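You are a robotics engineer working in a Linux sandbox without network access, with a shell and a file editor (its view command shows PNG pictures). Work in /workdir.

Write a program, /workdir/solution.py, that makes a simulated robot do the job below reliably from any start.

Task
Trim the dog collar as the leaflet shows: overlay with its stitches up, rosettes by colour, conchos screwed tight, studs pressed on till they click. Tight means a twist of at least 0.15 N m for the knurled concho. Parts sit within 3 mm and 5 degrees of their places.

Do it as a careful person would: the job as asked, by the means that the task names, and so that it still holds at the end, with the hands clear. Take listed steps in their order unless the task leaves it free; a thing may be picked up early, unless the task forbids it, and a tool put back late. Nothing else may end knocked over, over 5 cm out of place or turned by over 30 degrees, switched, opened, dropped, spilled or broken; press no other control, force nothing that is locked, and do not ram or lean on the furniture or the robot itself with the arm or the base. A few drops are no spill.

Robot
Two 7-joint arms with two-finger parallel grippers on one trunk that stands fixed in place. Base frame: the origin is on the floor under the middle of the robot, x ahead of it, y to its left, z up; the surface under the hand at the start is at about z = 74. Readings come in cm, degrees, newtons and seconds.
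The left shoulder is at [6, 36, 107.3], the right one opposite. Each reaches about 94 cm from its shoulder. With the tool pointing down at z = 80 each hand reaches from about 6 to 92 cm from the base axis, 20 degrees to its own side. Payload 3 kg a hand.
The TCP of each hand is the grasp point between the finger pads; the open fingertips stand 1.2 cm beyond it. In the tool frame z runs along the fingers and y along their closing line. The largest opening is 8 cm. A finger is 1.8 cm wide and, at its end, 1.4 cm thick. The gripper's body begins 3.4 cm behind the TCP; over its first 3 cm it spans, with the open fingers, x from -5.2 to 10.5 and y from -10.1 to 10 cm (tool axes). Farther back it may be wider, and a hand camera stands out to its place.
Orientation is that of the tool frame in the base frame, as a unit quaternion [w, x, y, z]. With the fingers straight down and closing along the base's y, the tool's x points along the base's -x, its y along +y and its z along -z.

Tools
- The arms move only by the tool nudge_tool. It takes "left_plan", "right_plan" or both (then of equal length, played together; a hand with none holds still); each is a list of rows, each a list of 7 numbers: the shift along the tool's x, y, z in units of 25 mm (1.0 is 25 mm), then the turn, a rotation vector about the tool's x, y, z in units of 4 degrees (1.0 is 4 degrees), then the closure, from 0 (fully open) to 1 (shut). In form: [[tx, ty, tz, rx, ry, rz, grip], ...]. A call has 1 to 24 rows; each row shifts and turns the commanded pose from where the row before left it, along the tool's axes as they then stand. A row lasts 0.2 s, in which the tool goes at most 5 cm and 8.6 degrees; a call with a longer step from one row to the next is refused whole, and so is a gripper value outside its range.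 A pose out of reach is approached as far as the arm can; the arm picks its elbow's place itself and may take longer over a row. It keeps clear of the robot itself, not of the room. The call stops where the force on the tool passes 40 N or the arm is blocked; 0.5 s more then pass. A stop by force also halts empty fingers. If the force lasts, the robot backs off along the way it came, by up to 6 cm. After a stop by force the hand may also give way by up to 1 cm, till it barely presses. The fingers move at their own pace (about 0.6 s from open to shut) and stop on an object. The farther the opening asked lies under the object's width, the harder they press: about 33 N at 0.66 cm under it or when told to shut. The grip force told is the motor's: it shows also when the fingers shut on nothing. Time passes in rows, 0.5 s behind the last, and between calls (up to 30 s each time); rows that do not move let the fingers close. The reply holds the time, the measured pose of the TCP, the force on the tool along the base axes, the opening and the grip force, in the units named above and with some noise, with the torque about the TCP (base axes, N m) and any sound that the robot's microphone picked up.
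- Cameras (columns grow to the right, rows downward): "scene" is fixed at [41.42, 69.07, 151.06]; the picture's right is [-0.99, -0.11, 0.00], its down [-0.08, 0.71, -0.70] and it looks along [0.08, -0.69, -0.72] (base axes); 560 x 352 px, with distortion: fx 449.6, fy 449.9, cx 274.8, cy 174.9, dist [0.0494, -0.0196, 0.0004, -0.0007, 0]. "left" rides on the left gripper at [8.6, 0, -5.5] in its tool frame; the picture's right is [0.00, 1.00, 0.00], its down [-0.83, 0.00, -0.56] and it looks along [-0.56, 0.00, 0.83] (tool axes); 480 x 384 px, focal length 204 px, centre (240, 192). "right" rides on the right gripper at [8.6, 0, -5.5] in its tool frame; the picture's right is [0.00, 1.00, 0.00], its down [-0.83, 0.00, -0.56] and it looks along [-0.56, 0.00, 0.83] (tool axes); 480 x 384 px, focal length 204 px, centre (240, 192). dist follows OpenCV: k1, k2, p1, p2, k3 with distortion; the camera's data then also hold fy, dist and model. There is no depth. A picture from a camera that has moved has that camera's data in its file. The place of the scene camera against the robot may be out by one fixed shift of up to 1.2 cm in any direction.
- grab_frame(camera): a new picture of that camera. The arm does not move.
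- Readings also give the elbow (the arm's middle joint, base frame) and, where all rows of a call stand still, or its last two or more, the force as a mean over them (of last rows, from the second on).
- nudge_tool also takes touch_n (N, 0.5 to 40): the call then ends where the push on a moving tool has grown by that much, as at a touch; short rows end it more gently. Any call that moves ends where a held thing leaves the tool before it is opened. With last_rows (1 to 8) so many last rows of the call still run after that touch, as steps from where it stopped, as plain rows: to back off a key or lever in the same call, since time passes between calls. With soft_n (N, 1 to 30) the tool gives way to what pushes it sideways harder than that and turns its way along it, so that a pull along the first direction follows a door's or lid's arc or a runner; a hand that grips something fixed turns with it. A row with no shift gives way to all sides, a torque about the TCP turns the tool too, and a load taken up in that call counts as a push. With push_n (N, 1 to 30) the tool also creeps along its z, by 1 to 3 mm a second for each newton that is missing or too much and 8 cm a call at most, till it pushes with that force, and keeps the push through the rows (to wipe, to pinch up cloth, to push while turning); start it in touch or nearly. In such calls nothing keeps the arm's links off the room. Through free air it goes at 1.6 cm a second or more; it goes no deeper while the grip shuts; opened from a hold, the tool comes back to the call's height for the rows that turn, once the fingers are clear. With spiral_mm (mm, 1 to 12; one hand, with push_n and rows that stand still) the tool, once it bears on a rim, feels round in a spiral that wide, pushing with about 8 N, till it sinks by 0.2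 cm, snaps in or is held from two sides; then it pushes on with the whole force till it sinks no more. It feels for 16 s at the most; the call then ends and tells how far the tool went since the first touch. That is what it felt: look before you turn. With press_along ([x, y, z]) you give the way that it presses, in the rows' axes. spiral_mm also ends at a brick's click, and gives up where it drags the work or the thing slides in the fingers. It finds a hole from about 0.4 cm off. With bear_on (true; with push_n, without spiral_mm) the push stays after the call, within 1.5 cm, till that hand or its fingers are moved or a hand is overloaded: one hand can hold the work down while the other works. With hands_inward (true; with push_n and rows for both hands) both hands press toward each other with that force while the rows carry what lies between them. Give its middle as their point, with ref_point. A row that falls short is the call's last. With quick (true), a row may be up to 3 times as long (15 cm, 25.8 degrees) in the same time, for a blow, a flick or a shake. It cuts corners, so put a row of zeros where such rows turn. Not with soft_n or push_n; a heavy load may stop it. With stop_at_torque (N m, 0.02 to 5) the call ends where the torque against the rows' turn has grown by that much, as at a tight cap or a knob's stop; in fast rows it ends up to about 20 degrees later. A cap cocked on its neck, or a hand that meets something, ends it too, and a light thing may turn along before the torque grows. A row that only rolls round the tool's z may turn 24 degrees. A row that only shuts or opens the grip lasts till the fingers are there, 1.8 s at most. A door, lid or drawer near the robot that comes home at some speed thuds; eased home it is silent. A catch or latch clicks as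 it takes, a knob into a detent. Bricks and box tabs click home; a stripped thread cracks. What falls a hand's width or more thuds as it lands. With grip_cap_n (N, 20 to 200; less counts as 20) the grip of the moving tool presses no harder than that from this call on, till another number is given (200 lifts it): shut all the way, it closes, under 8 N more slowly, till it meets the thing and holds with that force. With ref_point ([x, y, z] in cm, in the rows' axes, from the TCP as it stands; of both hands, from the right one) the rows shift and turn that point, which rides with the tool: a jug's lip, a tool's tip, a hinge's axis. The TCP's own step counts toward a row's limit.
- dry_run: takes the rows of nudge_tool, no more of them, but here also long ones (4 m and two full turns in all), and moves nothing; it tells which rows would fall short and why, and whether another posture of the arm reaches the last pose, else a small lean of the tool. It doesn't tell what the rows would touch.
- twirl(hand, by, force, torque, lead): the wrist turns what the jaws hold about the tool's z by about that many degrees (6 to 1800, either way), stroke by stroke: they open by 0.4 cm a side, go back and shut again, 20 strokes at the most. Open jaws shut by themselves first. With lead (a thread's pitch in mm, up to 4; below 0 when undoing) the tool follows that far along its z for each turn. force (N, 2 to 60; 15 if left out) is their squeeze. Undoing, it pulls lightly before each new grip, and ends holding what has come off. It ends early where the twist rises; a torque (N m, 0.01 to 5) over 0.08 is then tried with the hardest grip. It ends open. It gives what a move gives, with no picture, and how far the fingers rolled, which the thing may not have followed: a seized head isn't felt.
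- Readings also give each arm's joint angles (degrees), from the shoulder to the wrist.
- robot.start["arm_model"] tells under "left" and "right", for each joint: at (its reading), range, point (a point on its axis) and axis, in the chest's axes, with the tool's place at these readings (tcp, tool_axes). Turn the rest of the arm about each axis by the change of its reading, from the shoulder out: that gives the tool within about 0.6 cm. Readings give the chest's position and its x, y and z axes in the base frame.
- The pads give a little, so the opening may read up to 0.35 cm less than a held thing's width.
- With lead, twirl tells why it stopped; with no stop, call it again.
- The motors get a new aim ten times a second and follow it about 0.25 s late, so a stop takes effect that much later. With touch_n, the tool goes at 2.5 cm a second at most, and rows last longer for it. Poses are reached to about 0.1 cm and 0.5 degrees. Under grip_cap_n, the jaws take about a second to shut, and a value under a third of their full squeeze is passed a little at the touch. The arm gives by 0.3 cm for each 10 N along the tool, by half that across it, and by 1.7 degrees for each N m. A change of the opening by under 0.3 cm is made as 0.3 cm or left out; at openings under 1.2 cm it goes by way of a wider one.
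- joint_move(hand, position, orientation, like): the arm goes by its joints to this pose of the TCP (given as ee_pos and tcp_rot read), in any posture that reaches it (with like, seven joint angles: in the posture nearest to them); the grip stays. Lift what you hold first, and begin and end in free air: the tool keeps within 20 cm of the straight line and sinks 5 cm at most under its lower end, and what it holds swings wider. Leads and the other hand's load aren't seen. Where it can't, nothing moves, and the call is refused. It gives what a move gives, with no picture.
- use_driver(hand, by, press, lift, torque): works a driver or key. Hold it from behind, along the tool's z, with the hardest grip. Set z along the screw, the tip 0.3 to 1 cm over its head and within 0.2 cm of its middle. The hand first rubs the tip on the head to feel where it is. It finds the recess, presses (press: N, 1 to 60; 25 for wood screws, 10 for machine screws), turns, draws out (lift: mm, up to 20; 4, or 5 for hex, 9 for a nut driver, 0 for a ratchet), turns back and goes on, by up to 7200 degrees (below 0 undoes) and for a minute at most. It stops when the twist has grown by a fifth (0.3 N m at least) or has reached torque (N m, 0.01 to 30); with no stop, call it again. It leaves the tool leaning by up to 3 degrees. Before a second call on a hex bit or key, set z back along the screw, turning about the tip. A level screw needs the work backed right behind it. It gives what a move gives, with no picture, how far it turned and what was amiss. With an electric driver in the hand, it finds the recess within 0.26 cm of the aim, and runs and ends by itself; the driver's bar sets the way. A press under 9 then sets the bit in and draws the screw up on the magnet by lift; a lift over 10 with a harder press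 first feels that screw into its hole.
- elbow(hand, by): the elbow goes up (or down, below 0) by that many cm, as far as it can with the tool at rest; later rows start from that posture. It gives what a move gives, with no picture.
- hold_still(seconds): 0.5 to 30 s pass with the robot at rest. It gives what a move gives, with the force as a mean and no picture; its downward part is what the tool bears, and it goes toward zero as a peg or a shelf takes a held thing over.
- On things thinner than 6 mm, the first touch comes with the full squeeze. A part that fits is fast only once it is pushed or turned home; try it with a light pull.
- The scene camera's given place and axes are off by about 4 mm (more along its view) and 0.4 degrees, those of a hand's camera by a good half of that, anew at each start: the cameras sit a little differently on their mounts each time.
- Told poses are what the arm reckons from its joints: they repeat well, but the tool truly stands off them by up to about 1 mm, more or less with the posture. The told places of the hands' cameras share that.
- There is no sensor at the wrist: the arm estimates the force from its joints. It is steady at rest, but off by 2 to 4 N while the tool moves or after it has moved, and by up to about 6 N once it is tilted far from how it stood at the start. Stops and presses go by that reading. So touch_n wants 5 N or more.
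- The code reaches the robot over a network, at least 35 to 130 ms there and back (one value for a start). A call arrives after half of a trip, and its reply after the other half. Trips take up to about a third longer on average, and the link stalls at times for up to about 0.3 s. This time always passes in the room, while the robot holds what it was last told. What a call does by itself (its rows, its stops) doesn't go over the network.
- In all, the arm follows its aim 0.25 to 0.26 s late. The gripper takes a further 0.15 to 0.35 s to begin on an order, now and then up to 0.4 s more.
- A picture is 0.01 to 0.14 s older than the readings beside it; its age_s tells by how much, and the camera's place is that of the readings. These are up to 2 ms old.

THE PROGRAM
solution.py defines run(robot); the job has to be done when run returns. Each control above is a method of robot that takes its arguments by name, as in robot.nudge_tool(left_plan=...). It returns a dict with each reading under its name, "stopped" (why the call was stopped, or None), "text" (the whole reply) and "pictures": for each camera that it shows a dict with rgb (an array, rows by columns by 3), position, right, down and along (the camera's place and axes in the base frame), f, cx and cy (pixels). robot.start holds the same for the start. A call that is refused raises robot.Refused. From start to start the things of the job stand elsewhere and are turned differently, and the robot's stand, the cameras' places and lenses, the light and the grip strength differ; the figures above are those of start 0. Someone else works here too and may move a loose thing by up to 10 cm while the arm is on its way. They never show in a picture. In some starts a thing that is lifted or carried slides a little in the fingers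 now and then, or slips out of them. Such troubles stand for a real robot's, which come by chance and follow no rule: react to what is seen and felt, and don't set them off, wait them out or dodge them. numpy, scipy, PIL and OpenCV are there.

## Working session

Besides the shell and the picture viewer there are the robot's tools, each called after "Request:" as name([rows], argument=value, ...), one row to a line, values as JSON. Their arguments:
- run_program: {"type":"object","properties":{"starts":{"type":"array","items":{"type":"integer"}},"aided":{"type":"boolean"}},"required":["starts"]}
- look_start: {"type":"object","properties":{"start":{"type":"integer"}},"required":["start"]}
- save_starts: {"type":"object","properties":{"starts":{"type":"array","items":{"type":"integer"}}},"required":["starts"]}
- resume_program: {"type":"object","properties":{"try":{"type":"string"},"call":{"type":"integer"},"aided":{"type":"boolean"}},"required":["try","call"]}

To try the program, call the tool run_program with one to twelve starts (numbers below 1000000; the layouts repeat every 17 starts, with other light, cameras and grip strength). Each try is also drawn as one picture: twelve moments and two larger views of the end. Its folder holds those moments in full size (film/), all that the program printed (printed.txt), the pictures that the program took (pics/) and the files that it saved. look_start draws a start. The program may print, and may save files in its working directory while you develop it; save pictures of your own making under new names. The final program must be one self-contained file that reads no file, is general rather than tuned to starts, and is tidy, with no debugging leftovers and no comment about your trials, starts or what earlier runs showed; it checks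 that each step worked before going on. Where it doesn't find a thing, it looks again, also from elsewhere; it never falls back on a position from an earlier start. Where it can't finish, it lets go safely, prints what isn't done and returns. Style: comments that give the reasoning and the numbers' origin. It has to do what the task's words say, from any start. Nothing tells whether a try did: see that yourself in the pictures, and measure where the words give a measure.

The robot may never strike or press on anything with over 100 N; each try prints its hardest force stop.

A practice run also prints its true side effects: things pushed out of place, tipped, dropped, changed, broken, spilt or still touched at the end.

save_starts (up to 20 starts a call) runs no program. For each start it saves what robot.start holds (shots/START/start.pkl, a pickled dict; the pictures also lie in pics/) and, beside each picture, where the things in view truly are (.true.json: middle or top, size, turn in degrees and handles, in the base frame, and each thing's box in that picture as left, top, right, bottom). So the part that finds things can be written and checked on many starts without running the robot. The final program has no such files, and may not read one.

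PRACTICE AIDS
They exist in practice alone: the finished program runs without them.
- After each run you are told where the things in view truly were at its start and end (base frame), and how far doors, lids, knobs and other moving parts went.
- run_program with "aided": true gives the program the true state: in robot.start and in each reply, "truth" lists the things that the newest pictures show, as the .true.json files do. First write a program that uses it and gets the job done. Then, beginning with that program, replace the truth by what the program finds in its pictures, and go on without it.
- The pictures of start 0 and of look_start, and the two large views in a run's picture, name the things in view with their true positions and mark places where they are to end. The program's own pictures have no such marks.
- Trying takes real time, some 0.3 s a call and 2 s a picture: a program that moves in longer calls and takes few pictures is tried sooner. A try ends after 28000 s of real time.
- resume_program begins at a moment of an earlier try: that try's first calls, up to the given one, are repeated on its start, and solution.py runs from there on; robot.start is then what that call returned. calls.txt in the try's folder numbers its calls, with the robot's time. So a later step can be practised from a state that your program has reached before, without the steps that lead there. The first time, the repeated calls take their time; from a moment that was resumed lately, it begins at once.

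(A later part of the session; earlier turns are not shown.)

```bash
cd /workdir && ls && wc -l src/* && cat src/10_head.py src/20_view.py src/30_shape.py
```

```text
base0.py
build.sh
cal.pkl
dat.py
dev_log.py
dev_tail.py
devv.py
ed.py
exp1.py
lg.sh
mont.py
pics
q1.py
rows.pkl
runs
shots
solution.py
src
start0
t_b.py
t_cal.py
t_f.py
t_j.py
t_k.py
t_k2.py
t_l.py
t_o.py
t_p.py
t_s.py
t_x.py
view
vis.py
   82 src/10_head.py
   82 src/20_view.py
  132 src/30_shape.py
  120 src/40_collar.py
   76 src/42_overlay.py
   90 src/45_survey.py
   35 src/47_leaflet.py
  157 src/50_arm.py
   75 src/60_grasp.py
  415 src/70_job.py
 1264 total
"""Trim the dog collar: overlay, rosettes, conchos, studs, in the leaflet's order.

The holes leave under a millimetre of play on the posts, while the hand cameras are told up to
4 mm wrong. So each hand first calibrates its camera on the collar's stitches, and from then on
measures every part, and the post it goes on, from close by just before it acts.

Lengths are in cm, angles in degrees, forces in N. Poses are 4 x 4 matrices in the base frame.
The collar's own frame lies on its top face at the middle post, with y towards the buckle.
"""
from collections import namedtuple
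from functools import cache
from itertools import islice, product

import cv2
import numpy as np
from scipy.optimize import least_squares
from scipy.spatial.transform import Rotation

# ---------------------------------------------------------------- the kit, measured from pictures
TABLE_Z = 74.0                  # from the task; each hand refines it by touching the board
BOARD_THICK = 1.4
BOARD_X, BOARD_Y = (-18.5, 15.5), (-36.0, 36.0)      # its edges in the collar's frame
TABLE_X = -22.5                 # the table's near edge, likewise
COLLAR_THICK = 0.45
RAIL_X, RAIL_Y = (2.05, 3.05), (-24.6, 18.9)         # the two wooden rails of the jig
JIG = (-3.05, 3.05), (-30.0, 29.5)                   # with its end stops
LEAFLET_X = 18.0                # the leaflet's foot behind the board; it leans back from there
POST_PITCH = 3.2                # posts -5 to 5; the even ones are tall and threaded
TALL_POSTS, SHORT_POSTS = (4, 2, 0, -2, -4), (-5, -3, -1, 1, 3, 5)
TALL_POST, SHORT_POST = 1.35, 0.85                   # heights over the collar
OVERLAY_SIZE = (2.6, 35.0, 0.3)

# Two dashed seams at x = +-offset, from y = first to last; a dash has its middle at y = phase.
Seams = namedtuple("Seams", "offset first last pitch phase")
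COLLAR_SEAMS = Seams(1.627, -25.0, 19.5, 0.502, -0.175)
OVERLAY_SEAMS = Seams(1.02, -17.0, 17.0, 0.503, 0.03)

UP = np.array([0.0, 0.0, 1.0])


# ---------------------------------------------------------------- poses
def turn(rotvec):
    return Rotation.from_rotvec(np.radians(rotvec)).as_matrix()


def pose(place, axes=np.eye(3)):
    result = np.eye(4)
    result[:3, :3], result[:3, 3] = axes, place
    return result


def moved(frame, change):
    """The frame shifted by change[:3] and turned by change[3:], both in its own axes."""
    return frame @ pose(change[:3], turn(change[3:]))


def apply(frame, points):
    return np.asarray(points, float) @ frame[:3, :3].T + frame[:3, 3]


def unit(vector):
    return vector / (np.linalg.norm(vector, axis=-1, keepdims=True) + 1e-9)


def heading(direction):
    return np.degrees(np.arctan2(direction[1], direction[0]))


def angle_between(a, b):
    return np.degrees(np.arccos(np.clip(unit(a) @ unit(b), -1, 1)))


def grid(*steps):
    """All combinations of the given values, one to a row."""
    return np.stack(np.meshgrid(*steps, indexing="ij"), -1).reshape(-1, len(steps)).astype(float)


def span(reach, step):
    count = round(reach / step)
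    return np.arange(-count, count + 1) * step


# ---------------------------------------------------------------- pictures
class View:
    """A hand camera's picture, with the tool's pose and the correction of the camera's place."""

    def __init__(self, picture, tool, opening, correction):
        self.rgb = picture["rgb"].astype(np.float32)
        self.focal = picture["f"]
        self.middle = np.array([picture["cx"], picture["cy"]]) - 0.5      # told from the pixels' corner
        axes = np.column_stack([picture[name] for name in ("right", "down", "along")])
        self.told = pose(picture["position"], axes)
        self.tool = tool
        self.correct(correction)
        self.clear = self._clear_of_hand(opening)
        self._fields = {}

    def correct(self, correction):
        self.camera = moved(self.told, correction)
        self.eye = self.camera[:3, 3]

    def depth(self, points):
        return np.maximum((np.asarray(points) - self.eye) @ self.camera[:3, 2], 0.1)

    def project(self, points):
        across = (np.asarray(points) - self.eye) @ self.camera[:3, :2]
        return self.middle + self.focal * across / self.depth(points)[..., None]

    def on_level(self, pixel, z):
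        """Where the ray through a pixel meets the level z."""
        ray = self.camera[:3, :3] @ np.append((pixel - self.middle) / self.focal, 1)
        return self.eye + ray * (z - self.eye[2]) / ray[2]

    @staticmethod
    def read(image, pixels):
        """Values between the pixels; zero outside the picture."""
        flat = np.reshape(pixels, (-1, 2)).astype(np.float32)
        width = 1024                                  # cv2.remap takes only maps of a limited side
        padded = np.pad(flat, ((0, -len(flat) % width), (0, 0))).reshape(-1, width, 2)
        values = cv2.remap(image, padded, None, cv2.INTER_LINEAR).reshape(-1, *image.shape[2:])
        return values[:len(flat)].reshape(*np.shape(pixels)[:-1], *image.shape[2:])

    def sample(self, image, points):
        return self.read(image, self.project(points))

    def shows(self, points):
        return self.sample(self.clear, points) > 0.99

    def _clear_of_hand(self, opening):
        """1 where the picture shows the room, 0 on the fingers and the gripper's body."""
        clear = np.ones(self.rgb.shape[:2], np.float32)
        clear[364:] = 0
        # Sections through a finger: tool z, half width, inner and outer face beyond the opening.
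        sections = [(1.25, 0.95, 0, 1.5), (-1.0, 1.0, 0, 1.7), (-3.4, 1.3, 0.5, 3.2)]
        for side, (a, b) in product((-1, 1), zip(sections, sections[1:])):
            corners = [(x, side * (opening / 2 + y), z) for z, half, *faces in (a, b)
                       for x in (-half, half) for y in faces]
            hull = cv2.convexHull(self.project(apply(self.tool, corners)).round().astype(np.int32))
            cv2.fillConvexPoly(clear, hull, 0)
        return cv2.erode(clear, np.ones((3, 3)))

    def edge_field(self, blur):
        """Each pixel's edge direction as (cos, sin) of twice its angle, so that it has no sign.

        Dividing by the contrast nearby makes faint and glaring edges count alike. Shiny parts
        need that: they are brighter than their ground in one place and darker in the next.
        """
        if not self._fields:
            image = cv2.GaussianBlur(np.log(self.rgb + 25), (0, 0), 0.8)
            dy, dx = np.gradient(image, axis=(0, 1))
            field = np.dstack([(dx * dx - dy * dy).sum(-1), 2 * (dx * dy).sum(-1)])
            energy = (dx * dx + dy * dy).sum(-1)
            grain = 4 * np.median(energy)
            self._fields[0] = field * (self.clear / (cv2.GaussianBlur(energy, (0, 0), 2.5) + grain))[..., None]
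        if blur not in self._fields:
            self._fields[blur] = cv2.GaussianBlur(self._fields[0], (0, 0), blur)
        return self._fields[blur]


def warmth(rgb):
    """Red against blue: high for wood, brass and the overlay, near zero for board and collar."""
    return (rgb[..., 0] - rgb[..., 2]) / (rgb.sum(-1) + 60)


# ---------------------------------------------------------------- round parts
class Shape:
    """A turned part as a mesh whose edges are matched to the edges in pictures.

    The profile runs as (radius, height, sharp) from the middle of the underside to the middle of
    the top. A mesh edge shows where it is sharp and faces the camera, or is part of the outline.
    """

    def __init__(self, profile, fluted=(), sides=24):
        self.radius = max(r for r, _, _ in profile)
        self.height = max(h for _, h, _ in profile)
        wall = [h for r, h, _ in profile if r == self.radius]
        self.waist = np.mean(wall) - self.height / 2          # the middle of the wall, where it is gripped
        self.corners = np.array([(r, h - self.height / 2) for r, h, _ in profile])
        angles = np.arange(sides) * 2 * np.pi / sides
        half = np.pi / sides

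        def ring(r, h, offset=0.0):
            return np.column_stack([r * np.cos(angles + offset), r * np.sin(angles + offset), np.full(sides, h)])

        steps = np.diff([p[:2] for p in profile], axis=0)
        normals = unit(np.column_stack([steps[:, 1], -steps[:, 0]]))
        edges = []            # rows of: middle, extent, the two faces' normals, weight if no outline
        for i, (r, h, sharp) in enumerate(profile[1:-1]):
            edges.append((ring(r, h), ring(2 * half * r, 0, np.pi / 2), ring(*normals[i]), ring(*normals[i + 1]), sharp))
        for i, (step, normal) in enumerate(zip(steps, normals)):
            count = int(np.ceil(np.hypot(*step) / 0.3)) if step[1] else 0
            for k in range(count):
                r, h = profile[i][:2] + step * (k + 0.5) / count
                edges.append((ring(r, h), ring(*step / count), ring(*normal, -half), ring(*normal, half),
                              FLUTE_WEIGHT * (i in fluted)))
        self.middles, self.extents, self.faces_a, self.faces_b = (np.vstack([e[k] for e in edges]) for k in range(4))
        self.middles[:, 2] -= self.height / 2
        self.weights = np.repeat([e[4] for e in edges], sides)

    def underside(self, axis):
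        """How far the lowest point lies below the centre."""
        return (self.corners @ (np.hypot(axis[0], axis[1]), -axis[2])).max()

    def edges(self, view, centre, axis):
        """The edges that show: their pixels, their lengths, and their directions as in edge_field."""
        first = unit(np.cross(axis, UP if abs(axis[2]) < 0.9 else (1, 0, 0)))
        axes = np.array([first, np.cross(axis, first), axis])
        to_eye = axes @ (view.eye - centre) - self.middles
        front_a, front_b = (self.faces_a * to_eye).sum(1) > 0, (self.faces_b * to_eye).sum(1) > 0
        weights = np.where(front_a != front_b, 1.0, self.weights * front_a)
        shown = weights > 0
        points = centre + self.middles[shown] @ axes
        pixels = view.project(points)
        extents = view.project(points + 0.01 * self.extents[shown] @ axes) - pixels
        normal = np.arctan2(extents[:, 0], -extents[:, 1])
        lengths = 100 * np.hypot(*extents.T) * weights[shown] * view.depth(centre) / view.focal
        return pixels, lengths, np.column_stack([np.cos(2 * normal), np.sin(2 * normal)])

    def match(self, view, centre, axis, shifts, blur):
        """For each shift of the part, the length of its edges that the picture bears out."""
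        pixels, lengths, ways = self.edges(view, centre, axis)
        # Small shifts only move and scale the part's picture.
        scales = view.depth(centre) / view.depth(centre + shifts)
        shifted = view.project(centre + shifts)[:, None] + scales[:, None, None] * (pixels - view.project(centre))
        field = view.read(view.edge_field(blur), shifted)
        return field.reshape(len(shifts), -1) @ (lengths[:, None] * ways).ravel(), lengths.sum()


FLUTE_WEIGHT = 0.25             # only some flutes catch the light
CONCHO = Shape([(0, 0, 0), (0.27, 0, 1), (1.16, 0, 1), (1.16, 0.9, 1), (0.32, 1.3, 1), (0, 1.3, 0)], fluted=(2, 3))
STUD = Shape([(0, 0, 0), (0.24, 0, 1), (0.655, 0, 1), (0.655, 0.72, 1), (0.35, 1.04, 0), (0.12, 1.2, 0), (0, 1.2, 0)])
ROSETTE = Shape([(0, 0, 0), (0.28, 0, 1), (1.74, 0, 1), (1.74, 0.4, 0.6), (0.28, 0.4, 1), (0, 0.4, 0)])

Found = namedtuple("Found", "centre axis score")


def directions(tilts, step):
    return [turn(h * UP) @ turn((0, tilt, 0)) @ UP for tilt in tilts
            for h in (np.arange(0, 360, step) if tilt % 180 else [0])]


def best_shift(shape, views, centre, axis, shifts, blur):
    """The best of the shifts. Each cm of edge that the part should show costs a little."""
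    matches = [shape.match(view, centre, axis, shifts, blur) for view in views]
    scores = sum(found - 0.3 * length for found, length in matches) / len(views)
    return Found(centre + shifts[scores.argmax()], axis, scores.max())


def refine(shape, views, part, turning=True):
    """Narrow a rough match down to about 0.2 mm and 2 degrees."""
    for step, blur, lean in ((0.08, 1.5, 10), (0.05, 1.0, 6), (0.03, 0.7, 4), (0.015, 0.7, 2)):
        shifts = grid(*[span(2 * step, step)] * 3)
        part = best_shift(shape, views, part.centre, part.axis, shifts, blur)
        for _ in range(3 * turning):
            side = unit(np.cross(part.axis, (0.3, 0.5, 0.4)))
            leaned = [turn(lean * turn(h * part.axis) @ side) @ part.axis for h in range(0, 360, 60)]
            other = max((best_shift(shape, views, part.centre, a, shifts, blur) for a in leaned), key=lambda f: f.score)
            if other.score <= part.score:
                break
            part = other
    return part


def locate(shape, views, guess, ground, reach=1.5):
    """The part near the guess, however it lies. The first view looks down on it."""
    def gap(centres, axis):
        return centres[..., 2] - shape.underside(axis) - ground(centres)

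    flat = grid(span(reach, 0.12), span(reach, 0.12), [0])
    rough = []
    for axis in directions((0, 25, 50, 70, 90, 115, 150, 180), 24):
        centre = best_shift(shape, views[:1], guess, axis, flat, 2.0).centre
        ray = (centre - views[0].eye) / (centre - views[0].eye)[2]
        shifts = (span(2.4, 0.12)[:, None, None] * ray + grid(span(0.12, 0.12), span(0.12, 0.12), [0])).reshape(-1, 3)
        rough.append(best_shift(shape, views, centre, axis, shifts[gap(centre + shifts, axis) > -0.2], 2.0))
    # Nearly every part lies flat, and a slight tilt can always fit some noise: it must do clearly better.
    level = [refine(shape, views, f, turning=False) for f in (rough[0], rough[-1])]
    tilted = [refine(shape, views, f) for f in sorted(rough, key=lambda f: -f.score)[:5]]
    options = [(f.score, f) for f in level] + [(0.85 * f.score, f) for f in tilted]
    return max(options, key=lambda o: o[0] - 100 * (gap(o[1].centre, o[1].axis) < -0.3))[1]


def likeness(shape, view, part):
    """How well a view bears out the part's edges, in the worse half of the sectors that show.

    A straight edge or a corner of the board fits a part well too, but only on one or two sides.
    """
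    pixels, lengths, ways = shape.edges(view, part.centre, part.axis)
    lengths = lengths * (view.read(view.clear, pixels) > 0.99)
    found = lengths * (view.read(view.edge_field(0.7), pixels) * ways).sum(1)
    sectors = (heading((pixels - view.project(part.centre)).T) // 45).astype(int) % 8
    found, lengths = (np.bincount(sectors, values, 8) for values in (found, lengths))
    shown = lengths > 0.3 * shape.radius
    return np.sort(found[shown] / lengths[shown])[:shown.sum() // 2].mean() if shown.sum() > 2 else 0.0
```

```bash
cd /workdir && cat src/40_collar.py src/42_overlay.py src/45_survey.py src/47_leaflet.py
```

```text
# ---------------------------------------------------------------- the collar and the overlay
def find_jig(view):
    """The collar's rough frame, from the two pale rails that flank it; None if they don't show."""
    cell, top = 0.25, TABLE_Z + BOARD_THICK + COLLAR_THICK
    xs, ys = np.arange(25, 95, cell), np.arange(-50, 50, cell)
    points = grid(xs, ys, [top]).reshape(len(xs), len(ys), 3)
    plan = np.clip(view.sample(warmth(view.rgb) * view.clear, points), -0.1, 0.2)
    offsets = grid(span(20, cell), span(32, cell), [0]).reshape(161, -1, 3)
    best = (0.05, None)                               # the rails give 0.12 and more
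    for yaw in span(25, 1):
        local = offsets @ turn(yaw * UP)
        x, y = abs(local[..., 0]), local[..., 1]
        rails = (x > RAIL_X[0]) & (x < RAIL_X[1]) & (y > RAIL_Y[0]) & (y < RAIL_Y[1])
        around = (x < RAIL_X[1] + 1.5) & (y > RAIL_Y[0] - 3) & (y < RAIL_Y[1] + 3) & ~rails
        score = cv2.filter2D(plan, -1, rails / rails.sum() - around / around.sum(), borderType=cv2.BORDER_CONSTANT)
        if score.max() > best[0]:
            best = (score.max(), pose(points.reshape(-1, 3)[score.argmax()], turn(yaw * UP)))
    return best[1]


def post_marks(view, collar):
    """Tall posts near the camera: their middles in the collar's frame, and their pixels."""
    middles, pixels = [], []
    shifts = grid(span(0.9, 0.05), span(1.4, 0.05), [0])
    warm = cv2.GaussianBlur(warmth(view.rgb), (0, 0), 1.0)
    for post in TALL_POSTS:
        line = grid([0], [post * POST_PITCH], np.linspace(0, TALL_POST, 7))
        points = apply(collar, line + shifts[:, None])
        if view.depth(points[len(points) // 2, 3]) > 18 or view.shows(points).mean() < 0.9:
            continue
        brass = view.sample(warm, points).mean(1)
        # Rails are warm too, but unlike a post they stay so along the collar.
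        along = 0.7 * collar[:3, 1]
        brass -= np.maximum(view.sample(warm, points + along).mean(1), view.sample(warm, points - along).mean(1))
        if brass.max() > 0.04:
            middles.append(line[3])
            pixels.append(view.project(points[brass > 0.6 * brass.max(), 3].mean(0)))
    return np.reshape(middles, (-1, 3)), np.reshape(pixels, (-1, 2))


def stitch_marks(view, strap, seams, reach=0.3):
    """Points on a strap's seams in its own frame, and the pixels where the picture has them.

    Only a seam varies with the stitches' pitch. So across the strap it lies where that wave is
    strongest, and the wave's phase tells its place along the strap, to within one stitch.
    """
    middles = grid([-seams.offset, seams.offset], np.arange(seams.first + 0.7, seams.last - 0.7, 0.8), [0])
    scale = view.project(apply(strap, middles + (0, seams.pitch, 0))) - view.project(apply(strap, middles))
    middles = middles[(np.hypot(*scale.T) > 5) & view.shows(apply(strap, middles))]
    across, along = span(reach, 0.025), span(1.5 * seams.pitch, seams.pitch / 12)
    points = apply(strap, middles[:, None] + grid(across, along, [0])).reshape(-1, len(across), len(along), 3)
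    window = np.hanning(len(along)) / np.hanning(len(along)).sum()
    patch = view.sample(view.rgb[..., 1:].mean(-1), points)
    patch -= (patch @ window)[..., None]
    wave = patch @ (window * np.exp(-2j * np.pi * along / seams.pitch))
    power = abs(wave) ** 2
    weight = np.maximum(power - 0.4 * power.max(1, keepdims=True), 0) + 1e-9
    weight /= weight.sum(1, keepdims=True)
    purity = 2 * (weight * power).sum(1) / ((weight * (patch ** 2 @ window)).sum(1) + 4)
    phase = (weight * wave).sum(1) * np.exp(-2j * np.pi * (middles[:, 1] - seams.phase) / seams.pitch)
    offsets = np.column_stack([weight @ across, -np.angle(phase) / (2 * np.pi) * seams.pitch, np.zeros(len(middles))])
    good = (purity > 0.65) & (weight[:, [0, -1]].sum(1) < 0.02) & view.shows(points).all((1, 2))
    return middles[good], view.project(apply(strap, middles + offsets))[good]


def fit(misses, leeway, noise):
    """Parameters that make the misses (in pixels) small, each held near zero by its leeway.

    Returns them with the share of marks that fit. Marks that are far off count less and less.
    """
    leeway = np.array(leeway, float)

    def residuals(scaled, weights):
        return np.append(weights[:, None] * misses(scaled * leeway) / noise, scaled)

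    scaled, weights = np.zeros(len(leeway)), np.ones(len(misses(0 * leeway)))
    for softness in (8, 4, 2, 2, 2):
        scaled = least_squares(residuals, scaled, args=(weights,), method="lm").x
        distances = np.linalg.norm(misses(scaled * leeway), axis=1) / noise
        weights = 1 / np.sqrt(1 + (distances / softness) ** 2)
    return scaled * leeway, np.mean(distances < 3) if len(distances) else 0.0


def calibrate(views, collar):
    """The camera's correction and the collar's frame that make all views agree; None if none do.

    The collar's height is taken as known. The posts come first, since the stitches repeat every
    5 mm and so can only refine a place that is right to 2 mm.
    """
    correction = np.zeros(6)
    for by_posts in (True, True, False, False):
        marks = [post_marks(v, collar) if by_posts else stitch_marks(v, collar, COLLAR_SEAMS) for v in views]

        def misses(change):
            frame = moved(collar, change[:6])
            rows = []
            for view, (points, pixels), stray in zip(views, marks, change[12:].reshape(-1, 3)):
                view.correct(change[6:12])
                rows.append(view.project(apply(frame, points) + stray) - pixels)
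            return np.vstack(rows)

        # Leeway of the collar, of the camera, and of each view for the arm's own small errors.
        leeway = [1, 1, 0.001, 0.2, 0.2, 2] + [0.3] * 6 + [0.02] * 3 * len(views)
        change, share = fit(misses, leeway, 1.0 if by_posts else 0.4)
        count = len(misses(change))
        collar, correction = moved(collar, change[:6]), change[6:12]
    return (correction, collar) if share > 0.7 and count > 8 * len(views) else None


def finger_middle(view):
    """Where the shut fingers meet, along the tool's y: their black pads lie evenly about it."""
    ys = span(1.5, 0.01)
    points = apply(view.tool, grid([0.6], ys, np.linspace(0, 0.9, 10))).reshape(len(ys), -1, 3)
    slope = np.gradient(np.log(view.sample(view.rgb, points).mean((1, 2)) + 10))
    widths = np.arange(70, 100)                       # each pad shows about 0.85 cm wide
    middles = np.arange(-30, 31) + len(ys) // 2
    even = [np.maximum(-slope[i - widths], 0) @ np.maximum(slope[i + widths], 0) for i in middles]
    return ys[middles[np.argmax(even)]]


def track_seams(view, strap, seams):
    """A strap's frame from its stitches, if the given one is right to about 2 mm; else None."""
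    # The collar lies flat in its jig, where it can shift by a mm. The overlay may hang askew.
    leeway = [0.2, 0.2, 0.05, 0.1, 0.1, 0.4] if seams is COLLAR_SEAMS else [0.2, 0.2, 0.1, 0.4, 0.1, 0.4]
    for _ in range(2):
        points, pixels = stitch_marks(view, strap, seams)
        change, share = fit(lambda c: view.project(apply(moved(strap, c), points)) - pixels, leeway, 0.4)
        strap = moved(strap, change)
    return strap if len(points) >= 5 and share > 0.6 else None


def logs_of(rgb, white):
    """Red and blue against green, and lightness, as logs and against the grey board."""
    logs = np.log((rgb + 8) / (white + 8))
    return np.stack([logs[..., 0] - logs[..., 1], logs[..., 2] - logs[..., 1], logs.mean(-1)], -1)


def is_orange(logs):
    """The overlay gives about 0.55 and -0.55; wood and brass are less red, red leather is bluer."""
    return (logs[..., 0] > 0.38) & (logs[..., 1] < -0.25)


def find_overlay(view, bench):
    """The overlay's rough frame, on its top face; None unless its whole length shows."""
    cell = 0.1
    xs, ys = np.arange(BOARD_X[0] - 4, BOARD_X[1] + 1.5, cell), np.arange(*BOARD_Y, cell)
    points = apply(bench.collar, grid(xs, ys, [0.6])).reshape(len(xs), len(ys), 3)
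    orange = is_orange(logs_of(view.sample(view.rgb, points), bench.white(view))) & view.shows(points)
    orange = cv2.morphologyEx(orange.astype(np.uint8), cv2.MORPH_CLOSE, np.ones((5, 5)))
    count, labels = cv2.connectedComponents(cv2.morphologyEx(orange, cv2.MORPH_OPEN, np.ones((11, 11))))
    if count < 2:
        return None
    strap = points[labels == 1 + np.bincount(labels.ravel())[1:].argmax()]
    middle = strap.mean(0)
    along = np.linalg.eigh(np.cov(strap.T))[1][:, -1]
    along *= np.sign(along @ bench.collar[:3, 1])
    ends = np.percentile((strap - middle) @ along, (0.3, 99.7))
    if abs(ends[1] - ends[0] - OVERLAY_SIZE[1]) > 2.5:
        return None
    return pose(middle + ends.mean() * along, turn((heading(along) - 90) * UP))


def hole_marks(view, strap, reach):
    """The overlay's holes in its own frame, and the pixels where the picture has them."""
    holes, pixels = [], []
    shifts = grid(span(reach, 0.04), span(reach, 0.04), [0])
    circle = np.array(directions([90], 45))
    red = np.log(view.rgb[..., 0] + 25)
    for hole in grid([0], np.arange(-5, 6) * POST_PITCH, [0]):
        places = hole + shifts
        if view.depth(apply(strap, hole)) > 20 or view.shows(apply(strap, places)).mean() < 0.6:
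            continue
        inside, around = (view.sample(red, apply(strap, places[:, None] + r * circle)) for r in (0.13, 0.45))
        # Capped, so that the hole's wall counts as much as the darker ground seen through it.
        darker = np.minimum(np.percentile(around, 25, axis=1)[:, None] - inside, 0.35).mean(1)
        darker *= view.shows(apply(strap, places))
        near = np.linalg.norm(places - places[darker.argmax()], axis=1) < 0.3
        weight = np.maximum(darker - 0.5 * darker.max(), 0) * near
        if darker.max() > 0.12:
            holes.append(hole)
            pixels.append(view.project(apply(strap, weight @ places / weight.sum())))
    return np.reshape(holes, (-1, 3)), np.reshape(pixels, (-1, 2))


def track_overlay(view, strap):
    """The overlay's frame, if the given one is right to about a cm and its stitches are up; else None.

    The holes find it. They read half a mm too near the camera, so the stitches have the last word.
    """
    for reach in (1.2, 0.5, 0.3):
        holes, pixels = hole_marks(view, strap, reach)
        change, share = fit(lambda c: view.project(apply(moved(strap, c), holes)) - pixels, [1, 1, 0.5, 2, 0.1, 4], 0.6)
        strap = moved(strap, change)
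    return track_seams(view, strap, OVERLAY_SEAMS) if share * len(holes) >= 4 else None


# ---------------------------------------------------------------- finding the loose parts
# Each kind's colour is a range of log(red / green), log(blue / green) and log lightness, all
# against the grey board: what the parts showed under different cameras, widened.
Kind = namedtuple("Kind", "shape low high")
KINDS = {
    "teal rosette": Kind(ROSETTE, (-2.0, -0.12, -1.2), (-0.5, 0.25, 0.4)),
    "red rosette": Kind(ROSETTE, (0.55, -0.25, -1.3), (1.6, 0.2, 0.2)),
    "cream rosette": Kind(ROSETTE, (-0.05, -0.28, -0.1), (0.19, -0.02, 1.3)),
    "concho": Kind(CONCHO, (-0.13, -0.15, -0.7), (0.14, 0.1, 1.2)),
    "stud": Kind(STUD, (0.0, -1.2, -1.3), (0.45, -0.17, 0.25)),
}
Loose = namedtuple("Loose", "kind centre likeness")


class Bench:
    """The board and the table under it, placed by the collar's frame."""

    def __init__(self, collar):
        self.collar = collar
        self.top = collar[2, 3] - COLLAR_THICK

    def at(self, x, y, height=0.0):
        """The point so far from the middle post and so high over the board."""
        return np.append(apply(self.collar, (x, y, 0))[:2], self.top + height)

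    def local(self, points):
        return (np.asarray(points) - self.collar[:3, 3]) @ self.collar[:3, :3]

    def within(self, points, xs, ys, margin=0.0):
        x, y, _ = np.moveaxis(self.local(points), -1, 0)
        return (x > xs[0] - margin) & (x < xs[1] + margin) & (y > ys[0] - margin) & (y < ys[1] + margin)

    def ground(self, points, margin=-0.3):
        return self.top - BOARD_THICK * ~self.within(points, BOARD_X, BOARD_Y, margin)

    def white(self, view, near=None):
        """The grey board's colour in this view: it tells the camera's colour cast and exposure.

        Glare and the arm's shadow change it from place to place, so it can be taken near a point.
        """
        points = apply(self.collar, grid(np.r_[-17:-4, 4:11], np.arange(-34, 35), [-COLLAR_THICK]))
        points = points[view.shows(points)]
        if near is not None:
            points = points[np.argsort(np.linalg.norm(points - near, axis=1))[:100]]
        return np.median(view.sample(view.rgb, points), axis=0) if len(points) > 10 else np.median(view.rgb, (0, 1))


def blobs(view, bench, radius):
    """Places where edges run all ways within the radius; the straight edges of the board don't."""
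    cell = 0.1
    xs, ys = np.arange(BOARD_X[0] - 6, BOARD_X[1] + 4, cell), np.arange(BOARD_Y[0] - 5, BOARD_Y[1] + 5, cell)
    points = apply(bench.collar, grid(xs, ys, [0.3])).reshape(len(xs), len(ys), 3)
    plan = cv2.GaussianBlur(view.sample(np.log(view.rgb + 25), points), (0, 0), 1.0)
    rays = unit(points - view.eye)
    usable = cv2.erode((view.shows(points) & (rays[..., 2] < -0.55)).astype(np.float32), np.ones((7, 7)))
    dx, dy = np.gradient(plan, axis=(0, 1))
    soften = usable / np.sqrt((dx * dx + dy * dy).sum(-1) + 0.03 ** 2)
    xx, xy, yy = (cv2.GaussianBlur(p.sum(-1) * soften, (0, 0), 0.7 * radius / cell) for p in (dx * dx, dx * dy, dy * dy))
    weaker = xx + yy - np.hypot(xx - yy, 2 * xy)
    peaks = (weaker == cv2.dilate(weaker, np.ones((15, 15)))) & (weaker * usable > 0.03)     # parts give 0.05 and more
    return points[peaks]


def has_colour(view, bench, name, centres):
    """For each of these neighbouring centres, whether the view has this kind's colour about it."""
    kind = KINDS[name]
    rings = centres[:, None] + 0.6 * kind.shape.radius * np.array(directions([90], 30))
    colours = logs_of(view.sample(view.rgb, rings), bench.white(view, centres.mean(0)))
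    # Leather is evenly coloured; metal only on the whole, between its highlights.
    low, high = np.percentile(colours, (10, 90) if kind.shape is ROSETTE else (50, 50), axis=1)
    return np.all((low > kind.low) & (high < kind.high), axis=-1)


def spot(view, bench):
    """The parts that a view from above shows, to within about half a cm."""
    seen = []
    near, nearer = grid(span(1.6, 0.16), span(1.6, 0.16), [0]), grid(span(0.12, 0.04), span(0.12, 0.04), [0])
    for shape in (ROSETTE, CONCHO, STUD):
        axes = directions([0, 30] if shape is ROSETTE else [0, 50, 90, 180], 45)
        for blob in blobs(view, bench, shape.radius):
            blob = view.on_level(view.project(blob), bench.ground(blob) + 0.7)
            for name in (name for name in KINDS if KINDS[name].shape is shape):
                shifts = near[has_colour(view, bench, name, blob + near)]
                if len(shifts) > 5:
                    rough = sorted((best_shift(shape, [view], blob, axis, shifts, 1.0) for axis in axes), key=lambda f: -f.score)
                    parts = [best_shift(shape, [view], part.centre, part.axis, nearer, 0.7) for part in rough[:4]]
                    seen.append(max((Loose(name, p.centre, likeness(shape, view, p)) for p in parts), key=lambda p: p.likeness))
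    return seen


def read_leaflet(view, bench):
    """The rosettes' colours from the buckle on, or None.

    The leaflet draws the collar as it lies on the board: five even-spaced discs on an orange
    strap. Any two coloured discs suggest such a row; the row that the picture bears out wins.
    """
    logs = logs_of(cv2.GaussianBlur(view.rgb, (0, 0), 0.6), bench.white(view))
    red, blue, light = np.moveaxis(logs, -1, 0)
    masks = {"teal rosette": (red < -0.35) & (blue > -0.1),
             "red rosette": (red > 0.4) & (blue > -0.2),
             "cream rosette": (abs(red) < 0.2) & (abs(blue) < 0.3) & (light > 0)}
    masks = {name: mask * view.clear for name, mask in masks.items()}
    orange = cv2.GaussianBlur(((red > 0.2) & (blue < -0.25)) * view.clear, (0, 0), 1.0)
    discs = []
    for name in ("teal rosette", "red rosette"):
        joined = cv2.morphologyEx(masks[name].astype(np.uint8), cv2.MORPH_CLOSE, np.ones((5, 5)))
        _, _, stats, middles = cv2.connectedComponentsWithStats(joined)
        discs += [m for m, area in zip(middles[1:], stats[1:, cv2.CC_STAT_AREA])
                  if 25 < area < 900 and not bench.within(view.on_level(m, bench.top), BOARD_X, BOARD_Y)]
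    circle = np.array(directions([90], 30))[:, :2]
    buckle_way = np.subtract(*view.project([bench.at(0, 1), bench.at(0, 0)]))
    best = (0.55, None)
    for a, b, first, steps in product(discs, discs, range(4), range(1, 5)):
        step = (b - a) / steps
        if first + steps > 4 or not 12 < np.hypot(*step) < 70 or unit(step) @ unit(buckle_way) > -0.8:
            continue
        places = a + (np.arange(5) - first)[:, None] * step
        shares = np.array([view.read(m, places[:, None] + 0.22 * np.hypot(*step) * circle).mean(1) for m in masks.values()])
        between = view.read(orange, np.vstack([places[0] - step / 2, places + step / 2]))
        score = min(shares.max(0).mean(), shares.max(0).min() + 0.3, between.mean() + 0.1)
        if score > best[0]:
            best = (score, [list(masks)[i] for i in shares.argmax(0)])
    return best[1]
```

```bash
cd /workdir && cat src/50_arm.py src/60_grasp.py
```

```text
# ---------------------------------------------------------------- the arms
class Trouble(Exception):
    """Something went amiss that a new look and a new attempt may put right."""


class Stuck(Exception):
    """The job can't go on."""


FINGERTIP = 1.2                 # beyond the TCP
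CAMERA_OUT = 8.6                # the hand camera's place along the tool's x
FOLDED, REACH = 31.0, 79.5      # from the shoulder, seen from above, with the fingers down
TRAVEL = 5.6                    # TCP over the board: the fingertips clear mounted conchos by 1.7 cm

# A part as the fingers hold it: its centre and axis in the tool frame.
Held = namedtuple("Held", "kind centre axis")


def aim(place, yaw, pitch=0.0):
    """A tool pose with the fingers down. At yaw 0 the camera is on the robot's side; pitch lifts it."""
    return pose(place, turn(yaw * UP) @ np.diag([-1.0, 1.0, -1.0]) @ turn((0, pitch, 0)))


def raised(tool, by):
    return pose(tool[:3, 3] + by * UP, tool[:3, :3])


class Arm:
    def __init__(self, robot, name):
        self.robot, self.name = robot, name
        self.side = 1 if name == "left" else -1
        self.shoulder = np.array([6.0, 36.0 * self.side])
        self.reply = robot.start
        self.closure = 0.0
        self.held = None                    # what the fingers carry, and their opening on it
        self.held_width = 0.0
        self.correction = np.zeros(6)       # of the camera's place
        self.middle = 0.0                   # of the fingers, from the told TCP along the tool's y
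        self.bench = None                   # as this arm reckons it; the two differ by a mm or two

    def reading(self, name):
        return self.reply[f"{self.name}_{name}"]

    @property
    def tool(self):
        w, x, y, z = self.reading("tcp_rot")
        return pose(self.reading("ee_pos"), Rotation.from_quat([x, y, z, w]).as_matrix()) @ pose((0, self.middle, 0))

    def yaw_of(self, tool):
        """The tool's yaw, counted within the wrist's range: that is wide on the arm's own side."""
        return self.side * ((self.side * (heading(tool[:3, 1]) - 90) + 250) % 360 - 250)

    def stretch(self, point):
        return np.linalg.norm(point[:2] - self.shoulder)

    def rows_to(self, target, step):
        """Rows from the measured pose, so that each call also takes out the last one's error."""
        start, end = (frame @ pose((0, -self.middle, 0)) for frame in (self.tool, target))
        shift = end[:3, 3] - start[:3, 3]
        rotvec = Rotation.from_matrix(start[:3, :3].T @ end[:3, :3]).as_rotvec(degrees=True)
        count = int(max(np.linalg.norm(shift) / step, np.linalg.norm(rotvec) / 8)) + 1
        return [[*map(float, shift @ start[:3, :3] @ turn(rotvec * k / count) / count / 2.5),
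                 *map(float, rotvec / count / 4), self.closure] for k in range(count)]

    def play(self, rows, **options):
        """Run the rows; True if a touch or force stopped them."""
        for first in range(0, len(rows), 24):
            self.reply = self.robot.nudge_tool(**{f"{self.name}_plan": rows[first:first + 24]}, **options)
            self.check_hold()
            if self.reply["stopped"]:
                return True
        return False

    def check_hold(self):
        if self.held and self.reading("grip_width") < self.held_width - 0.5:
            kind, self.held = self.held.kind, None
            raise Trouble(f"the {kind} slipped out of the fingers")

    def still(self, count=1):
        return [[0, 0, 0, 0, 0, 0, self.closure]] * count

    def move(self, target, step=4.5):
        if self.play(self.rows_to(target, step)):
            raise Trouble(f"the {self.name} arm was stopped: {self.reply['stopped']}")

    def feel(self, target, force=7, step=0.1):
        """Move slowly till a touch; the force reading is off by up to 4 N, so 7 N is the least to trust."""
        return self.play(self.rows_to(target, step), touch_n=force)

    def can_reach(self, target):
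        rows = self.rows_to(target, 10)
        return len(rows) <= 24 and f"{self.name} hand would fall short" not in self.robot.dry_run(**{f"{self.name}_plan": rows})

    def travel(self, target):
        """Up, across and down, so that the hand passes over everything on the board."""
        start = self.tool
        height = (self.bench.top if self.bench else TABLE_Z + BOARD_THICK) + TRAVEL
        if max(angle_between(frame[:3, 2], -UP) for frame in (start, target)) > 10:
            height += 2.5                             # a leaning hand's body hangs lower than its fingers
        if start[2, 3] < height - 0.5:
            self.move(raised(start, height - start[2, 3]))
        over = raised(target, max(height - target[2, 3], 0))
        yaws = self.yaw_of(start), self.yaw_of(target)
        if abs(yaws[1] - yaws[0]) > 140:              # the short way round may be past the wrist's stop
            self.move(aim((self.tool[:3, 3] + over[:3, 3]) / 2, np.mean(yaws)))
        self.move(over)
        if over[2, 3] > target[2, 3] + 0.1:
            self.move(target)

    def close_in(self, target, height):
        """Come down to this height over the target.

        Friction swallows moves under a mm, so sideways errors are taken out along with the steps down.
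        """
        for extra in (1.0, 0.5, 0.0):
            if self.feel(raised(target, height + extra), step=0.4 if extra else 0.25):
                return

    def open(self, width):
        self.held = None
        self.closure = max(1 - width / 8, 0.0)
        self.play(self.still())

    def shut(self):
        self.closure = 1.0
        self.play(self.still(2))

    def grasp(self, kind, width, frame):
        """Shut on a part of this width and pose, and lift it."""
        self.shut()
        self.held_width = self.reading("grip_width")
        if not -0.45 < self.held_width - width < 0.2:           # the pads give by up to 0.35
            raise Trouble(f"the fingers didn't get the {kind} by its sides")
        # Closing centres the part between the fingers and squares it to them.
        centre, axis = (np.linalg.inv(self.tool) @ frame)[:3, [3, 2]].T * (1, 0, 1)
        self.held = Held(kind, centre, unit(axis))
        self.move(raised(self.tool, 1.5), step=0.8)

    def look(self):
        # A picture is up to 0.14 s older than its pose, so the arm has to be quite at rest.
        self.play(self.still())
        picture = self.robot.grab_frame(camera=self.name)["pictures"][self.name]
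        return View(picture, self.tool, self.reading("grip_width"), self.correction)

    def look_from(self, place, yaw):
        """A view from this place of the TCP, or from the nearest one within reach."""
        place = np.array(place, float)
        place[:2] = self.shoulder + unit(place[:2] - self.shoulder) * np.clip(self.stretch(place), FOLDED, REACH)
        self.travel(aim(place, yaw))
        return self.look()

    def park(self):
        """Aside and well over the table, out of the other arm's way."""
        self.travel(raised(self.tool, 4))
        self.travel(aim((38, 52 * self.side, 100), 0))


# ---------------------------------------------------------------- planning a grip
Obstacle = namedtuple("Obstacle", "place radius top")
Grip = namedtuple("Grip", "tool opening")
LEAN_UP, LEAN_DOWN = 52, 28     # pitch at which the gripper's body, or its camera, nearly meets the board
LEVEL = 12                      # a part that tilts less lies flat


@cache
def hand_points(opening):
    """The hand's lower outline in the tool frame: fingers, body and camera."""
    across = opening / 2 + np.linspace(0, 1.4, 4)
    return np.vstack([grid(span(0.9, 0.45), np.r_[across, -across], [FINGERTIP, 0.4, -0.5]),
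                      grid([-5.1], span(10, 1), [-4.3]), grid(span(2.5, 1.25), span(10, 1), [-3.4]),
                      grid([7, 8.8, 10.5], span(2.4, 1.2), [-4.3])])


def headroom(points, bench, obstacles, margin):
    """The least height of the points over what lies under them, with everything widened by the margin."""
    heights = bench.ground(points, margin)
    heights[bench.within(points, *JIG, margin)] = bench.top + COLLAR_THICK + 0.05
    heights[bench.within(points, (-1.3, 1.3), JIG[1], margin)] = bench.top + COLLAR_THICK + OVERLAY_SIZE[2]
    behind = bench.local(points)[:, 0] + margin - LEAFLET_X
    heights[behind > 0] = bench.top + 1.2 * behind[behind > 0]
    places, radii, tops = (np.array(values) for values in zip(*obstacles))
    near = np.linalg.norm(points[:, None, :2] - places[:, :2], axis=2) < radii + margin
    return (points[:, 2] - np.maximum(heights, (near * tops).max(1))).min()


def signed_tilt(axis, yaw):
    """The part's tilt towards the camera's side of a hand at this yaw."""
    return np.degrees(np.arctan2(axis @ aim((0, 0, 0), yaw)[:3, 0], axis[2]))


def turn_to_rest(tilt, most):
    """How far to turn a part so that it comes to rest as near upright as it can.

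    From 42 degrees the parts drop onto their base (they would topple at 52), and within 14 degrees
    of lying on their side they stay there (a concho falls back on its face at 17).
    """
    for rest, slack in ((0, 42), (90, 14)):
        if tilt - most <= rest + slack:
            return min(tilt - rest, most)
    return 0.0


def grips(arm, shape, part, obstacles):
    """Grips on the part's wall that keep the hand clear of everything, the best first."""
    usual = heading(arm.bench.collar[:3, 0]) - 90 * arm.side          # the fingers close across the collar
    askew = 0.5 if shape is ROSETTE else 0.05                         # a rosette's petals should stay square
    tilt = angle_between(part.axis, UP)
    if LEVEL < tilt < 180 - LEVEL:                                    # the fingers must close across its axis
        yaws = [(heading(part.axis) + 180 * n + off, 0.7 * abs(off)) for n in range(-2, 3) for off in span(14, 7)]
    else:
        yaws = [(yaw, 0) for yaw in usual + span(150, 15)]
    options = []
    for (yaw, cost), pitch in product(yaws, [0] if tilt <= LEVEL else np.arange(-LEAN_DOWN, LEAN_UP + 1, 4)):
        if -190 < yaw * arm.side < 65:
            lean = 180 if tilt >= 180 - LEVEL else signed_tilt(part.axis, yaw)
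            most = LEAN_UP - pitch if lean > 0 else LEAN_DOWN + pitch
            done = turn_to_rest(abs(lean), most)
            cost += abs(lean) - done + 0.3 * max(done - most + 25, 0) + 0.2 * abs(pitch) + askew * abs(yaw - usual)
            options.append((cost, yaw, pitch))
    # Tight spots call for less play, smaller margins, and a grip nearer the fingertips or off their middle.
    fits = [(toll + 40 * abs(aside), 2 * shape.radius + play, margin, gap, pose((aside, 0, -depth)))
            for toll, play, margin, gap in ((0, 1.0, 0.6, 0.13), (6, 0.8, 0.3, 0.13), (20, 0.6, 0.12, 0.06))
            for aside in (0, 0.25, -0.25, 0.45, -0.45) for depth in (0.85, 0.92, 1.0, 1.07)]
    obstacles = [o for o in obstacles if 0.5 < np.linalg.norm((o.place - part.centre)[:2])]       # not what it sits on
    waist, given = part.centre + shape.waist * part.axis, set()
    for option, (_, opening, margin, gap, offset) in sorted(product(options, fits), key=lambda c: c[0][0] + c[1][0]):
        tool = aim(waist, *option[1:]) @ offset
        if option not in given and headroom(apply(tool, hand_points(opening)), arm.bench, obstacles, margin) > gap:
            given.add(option)
            yield Grip(tool, opening)
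```

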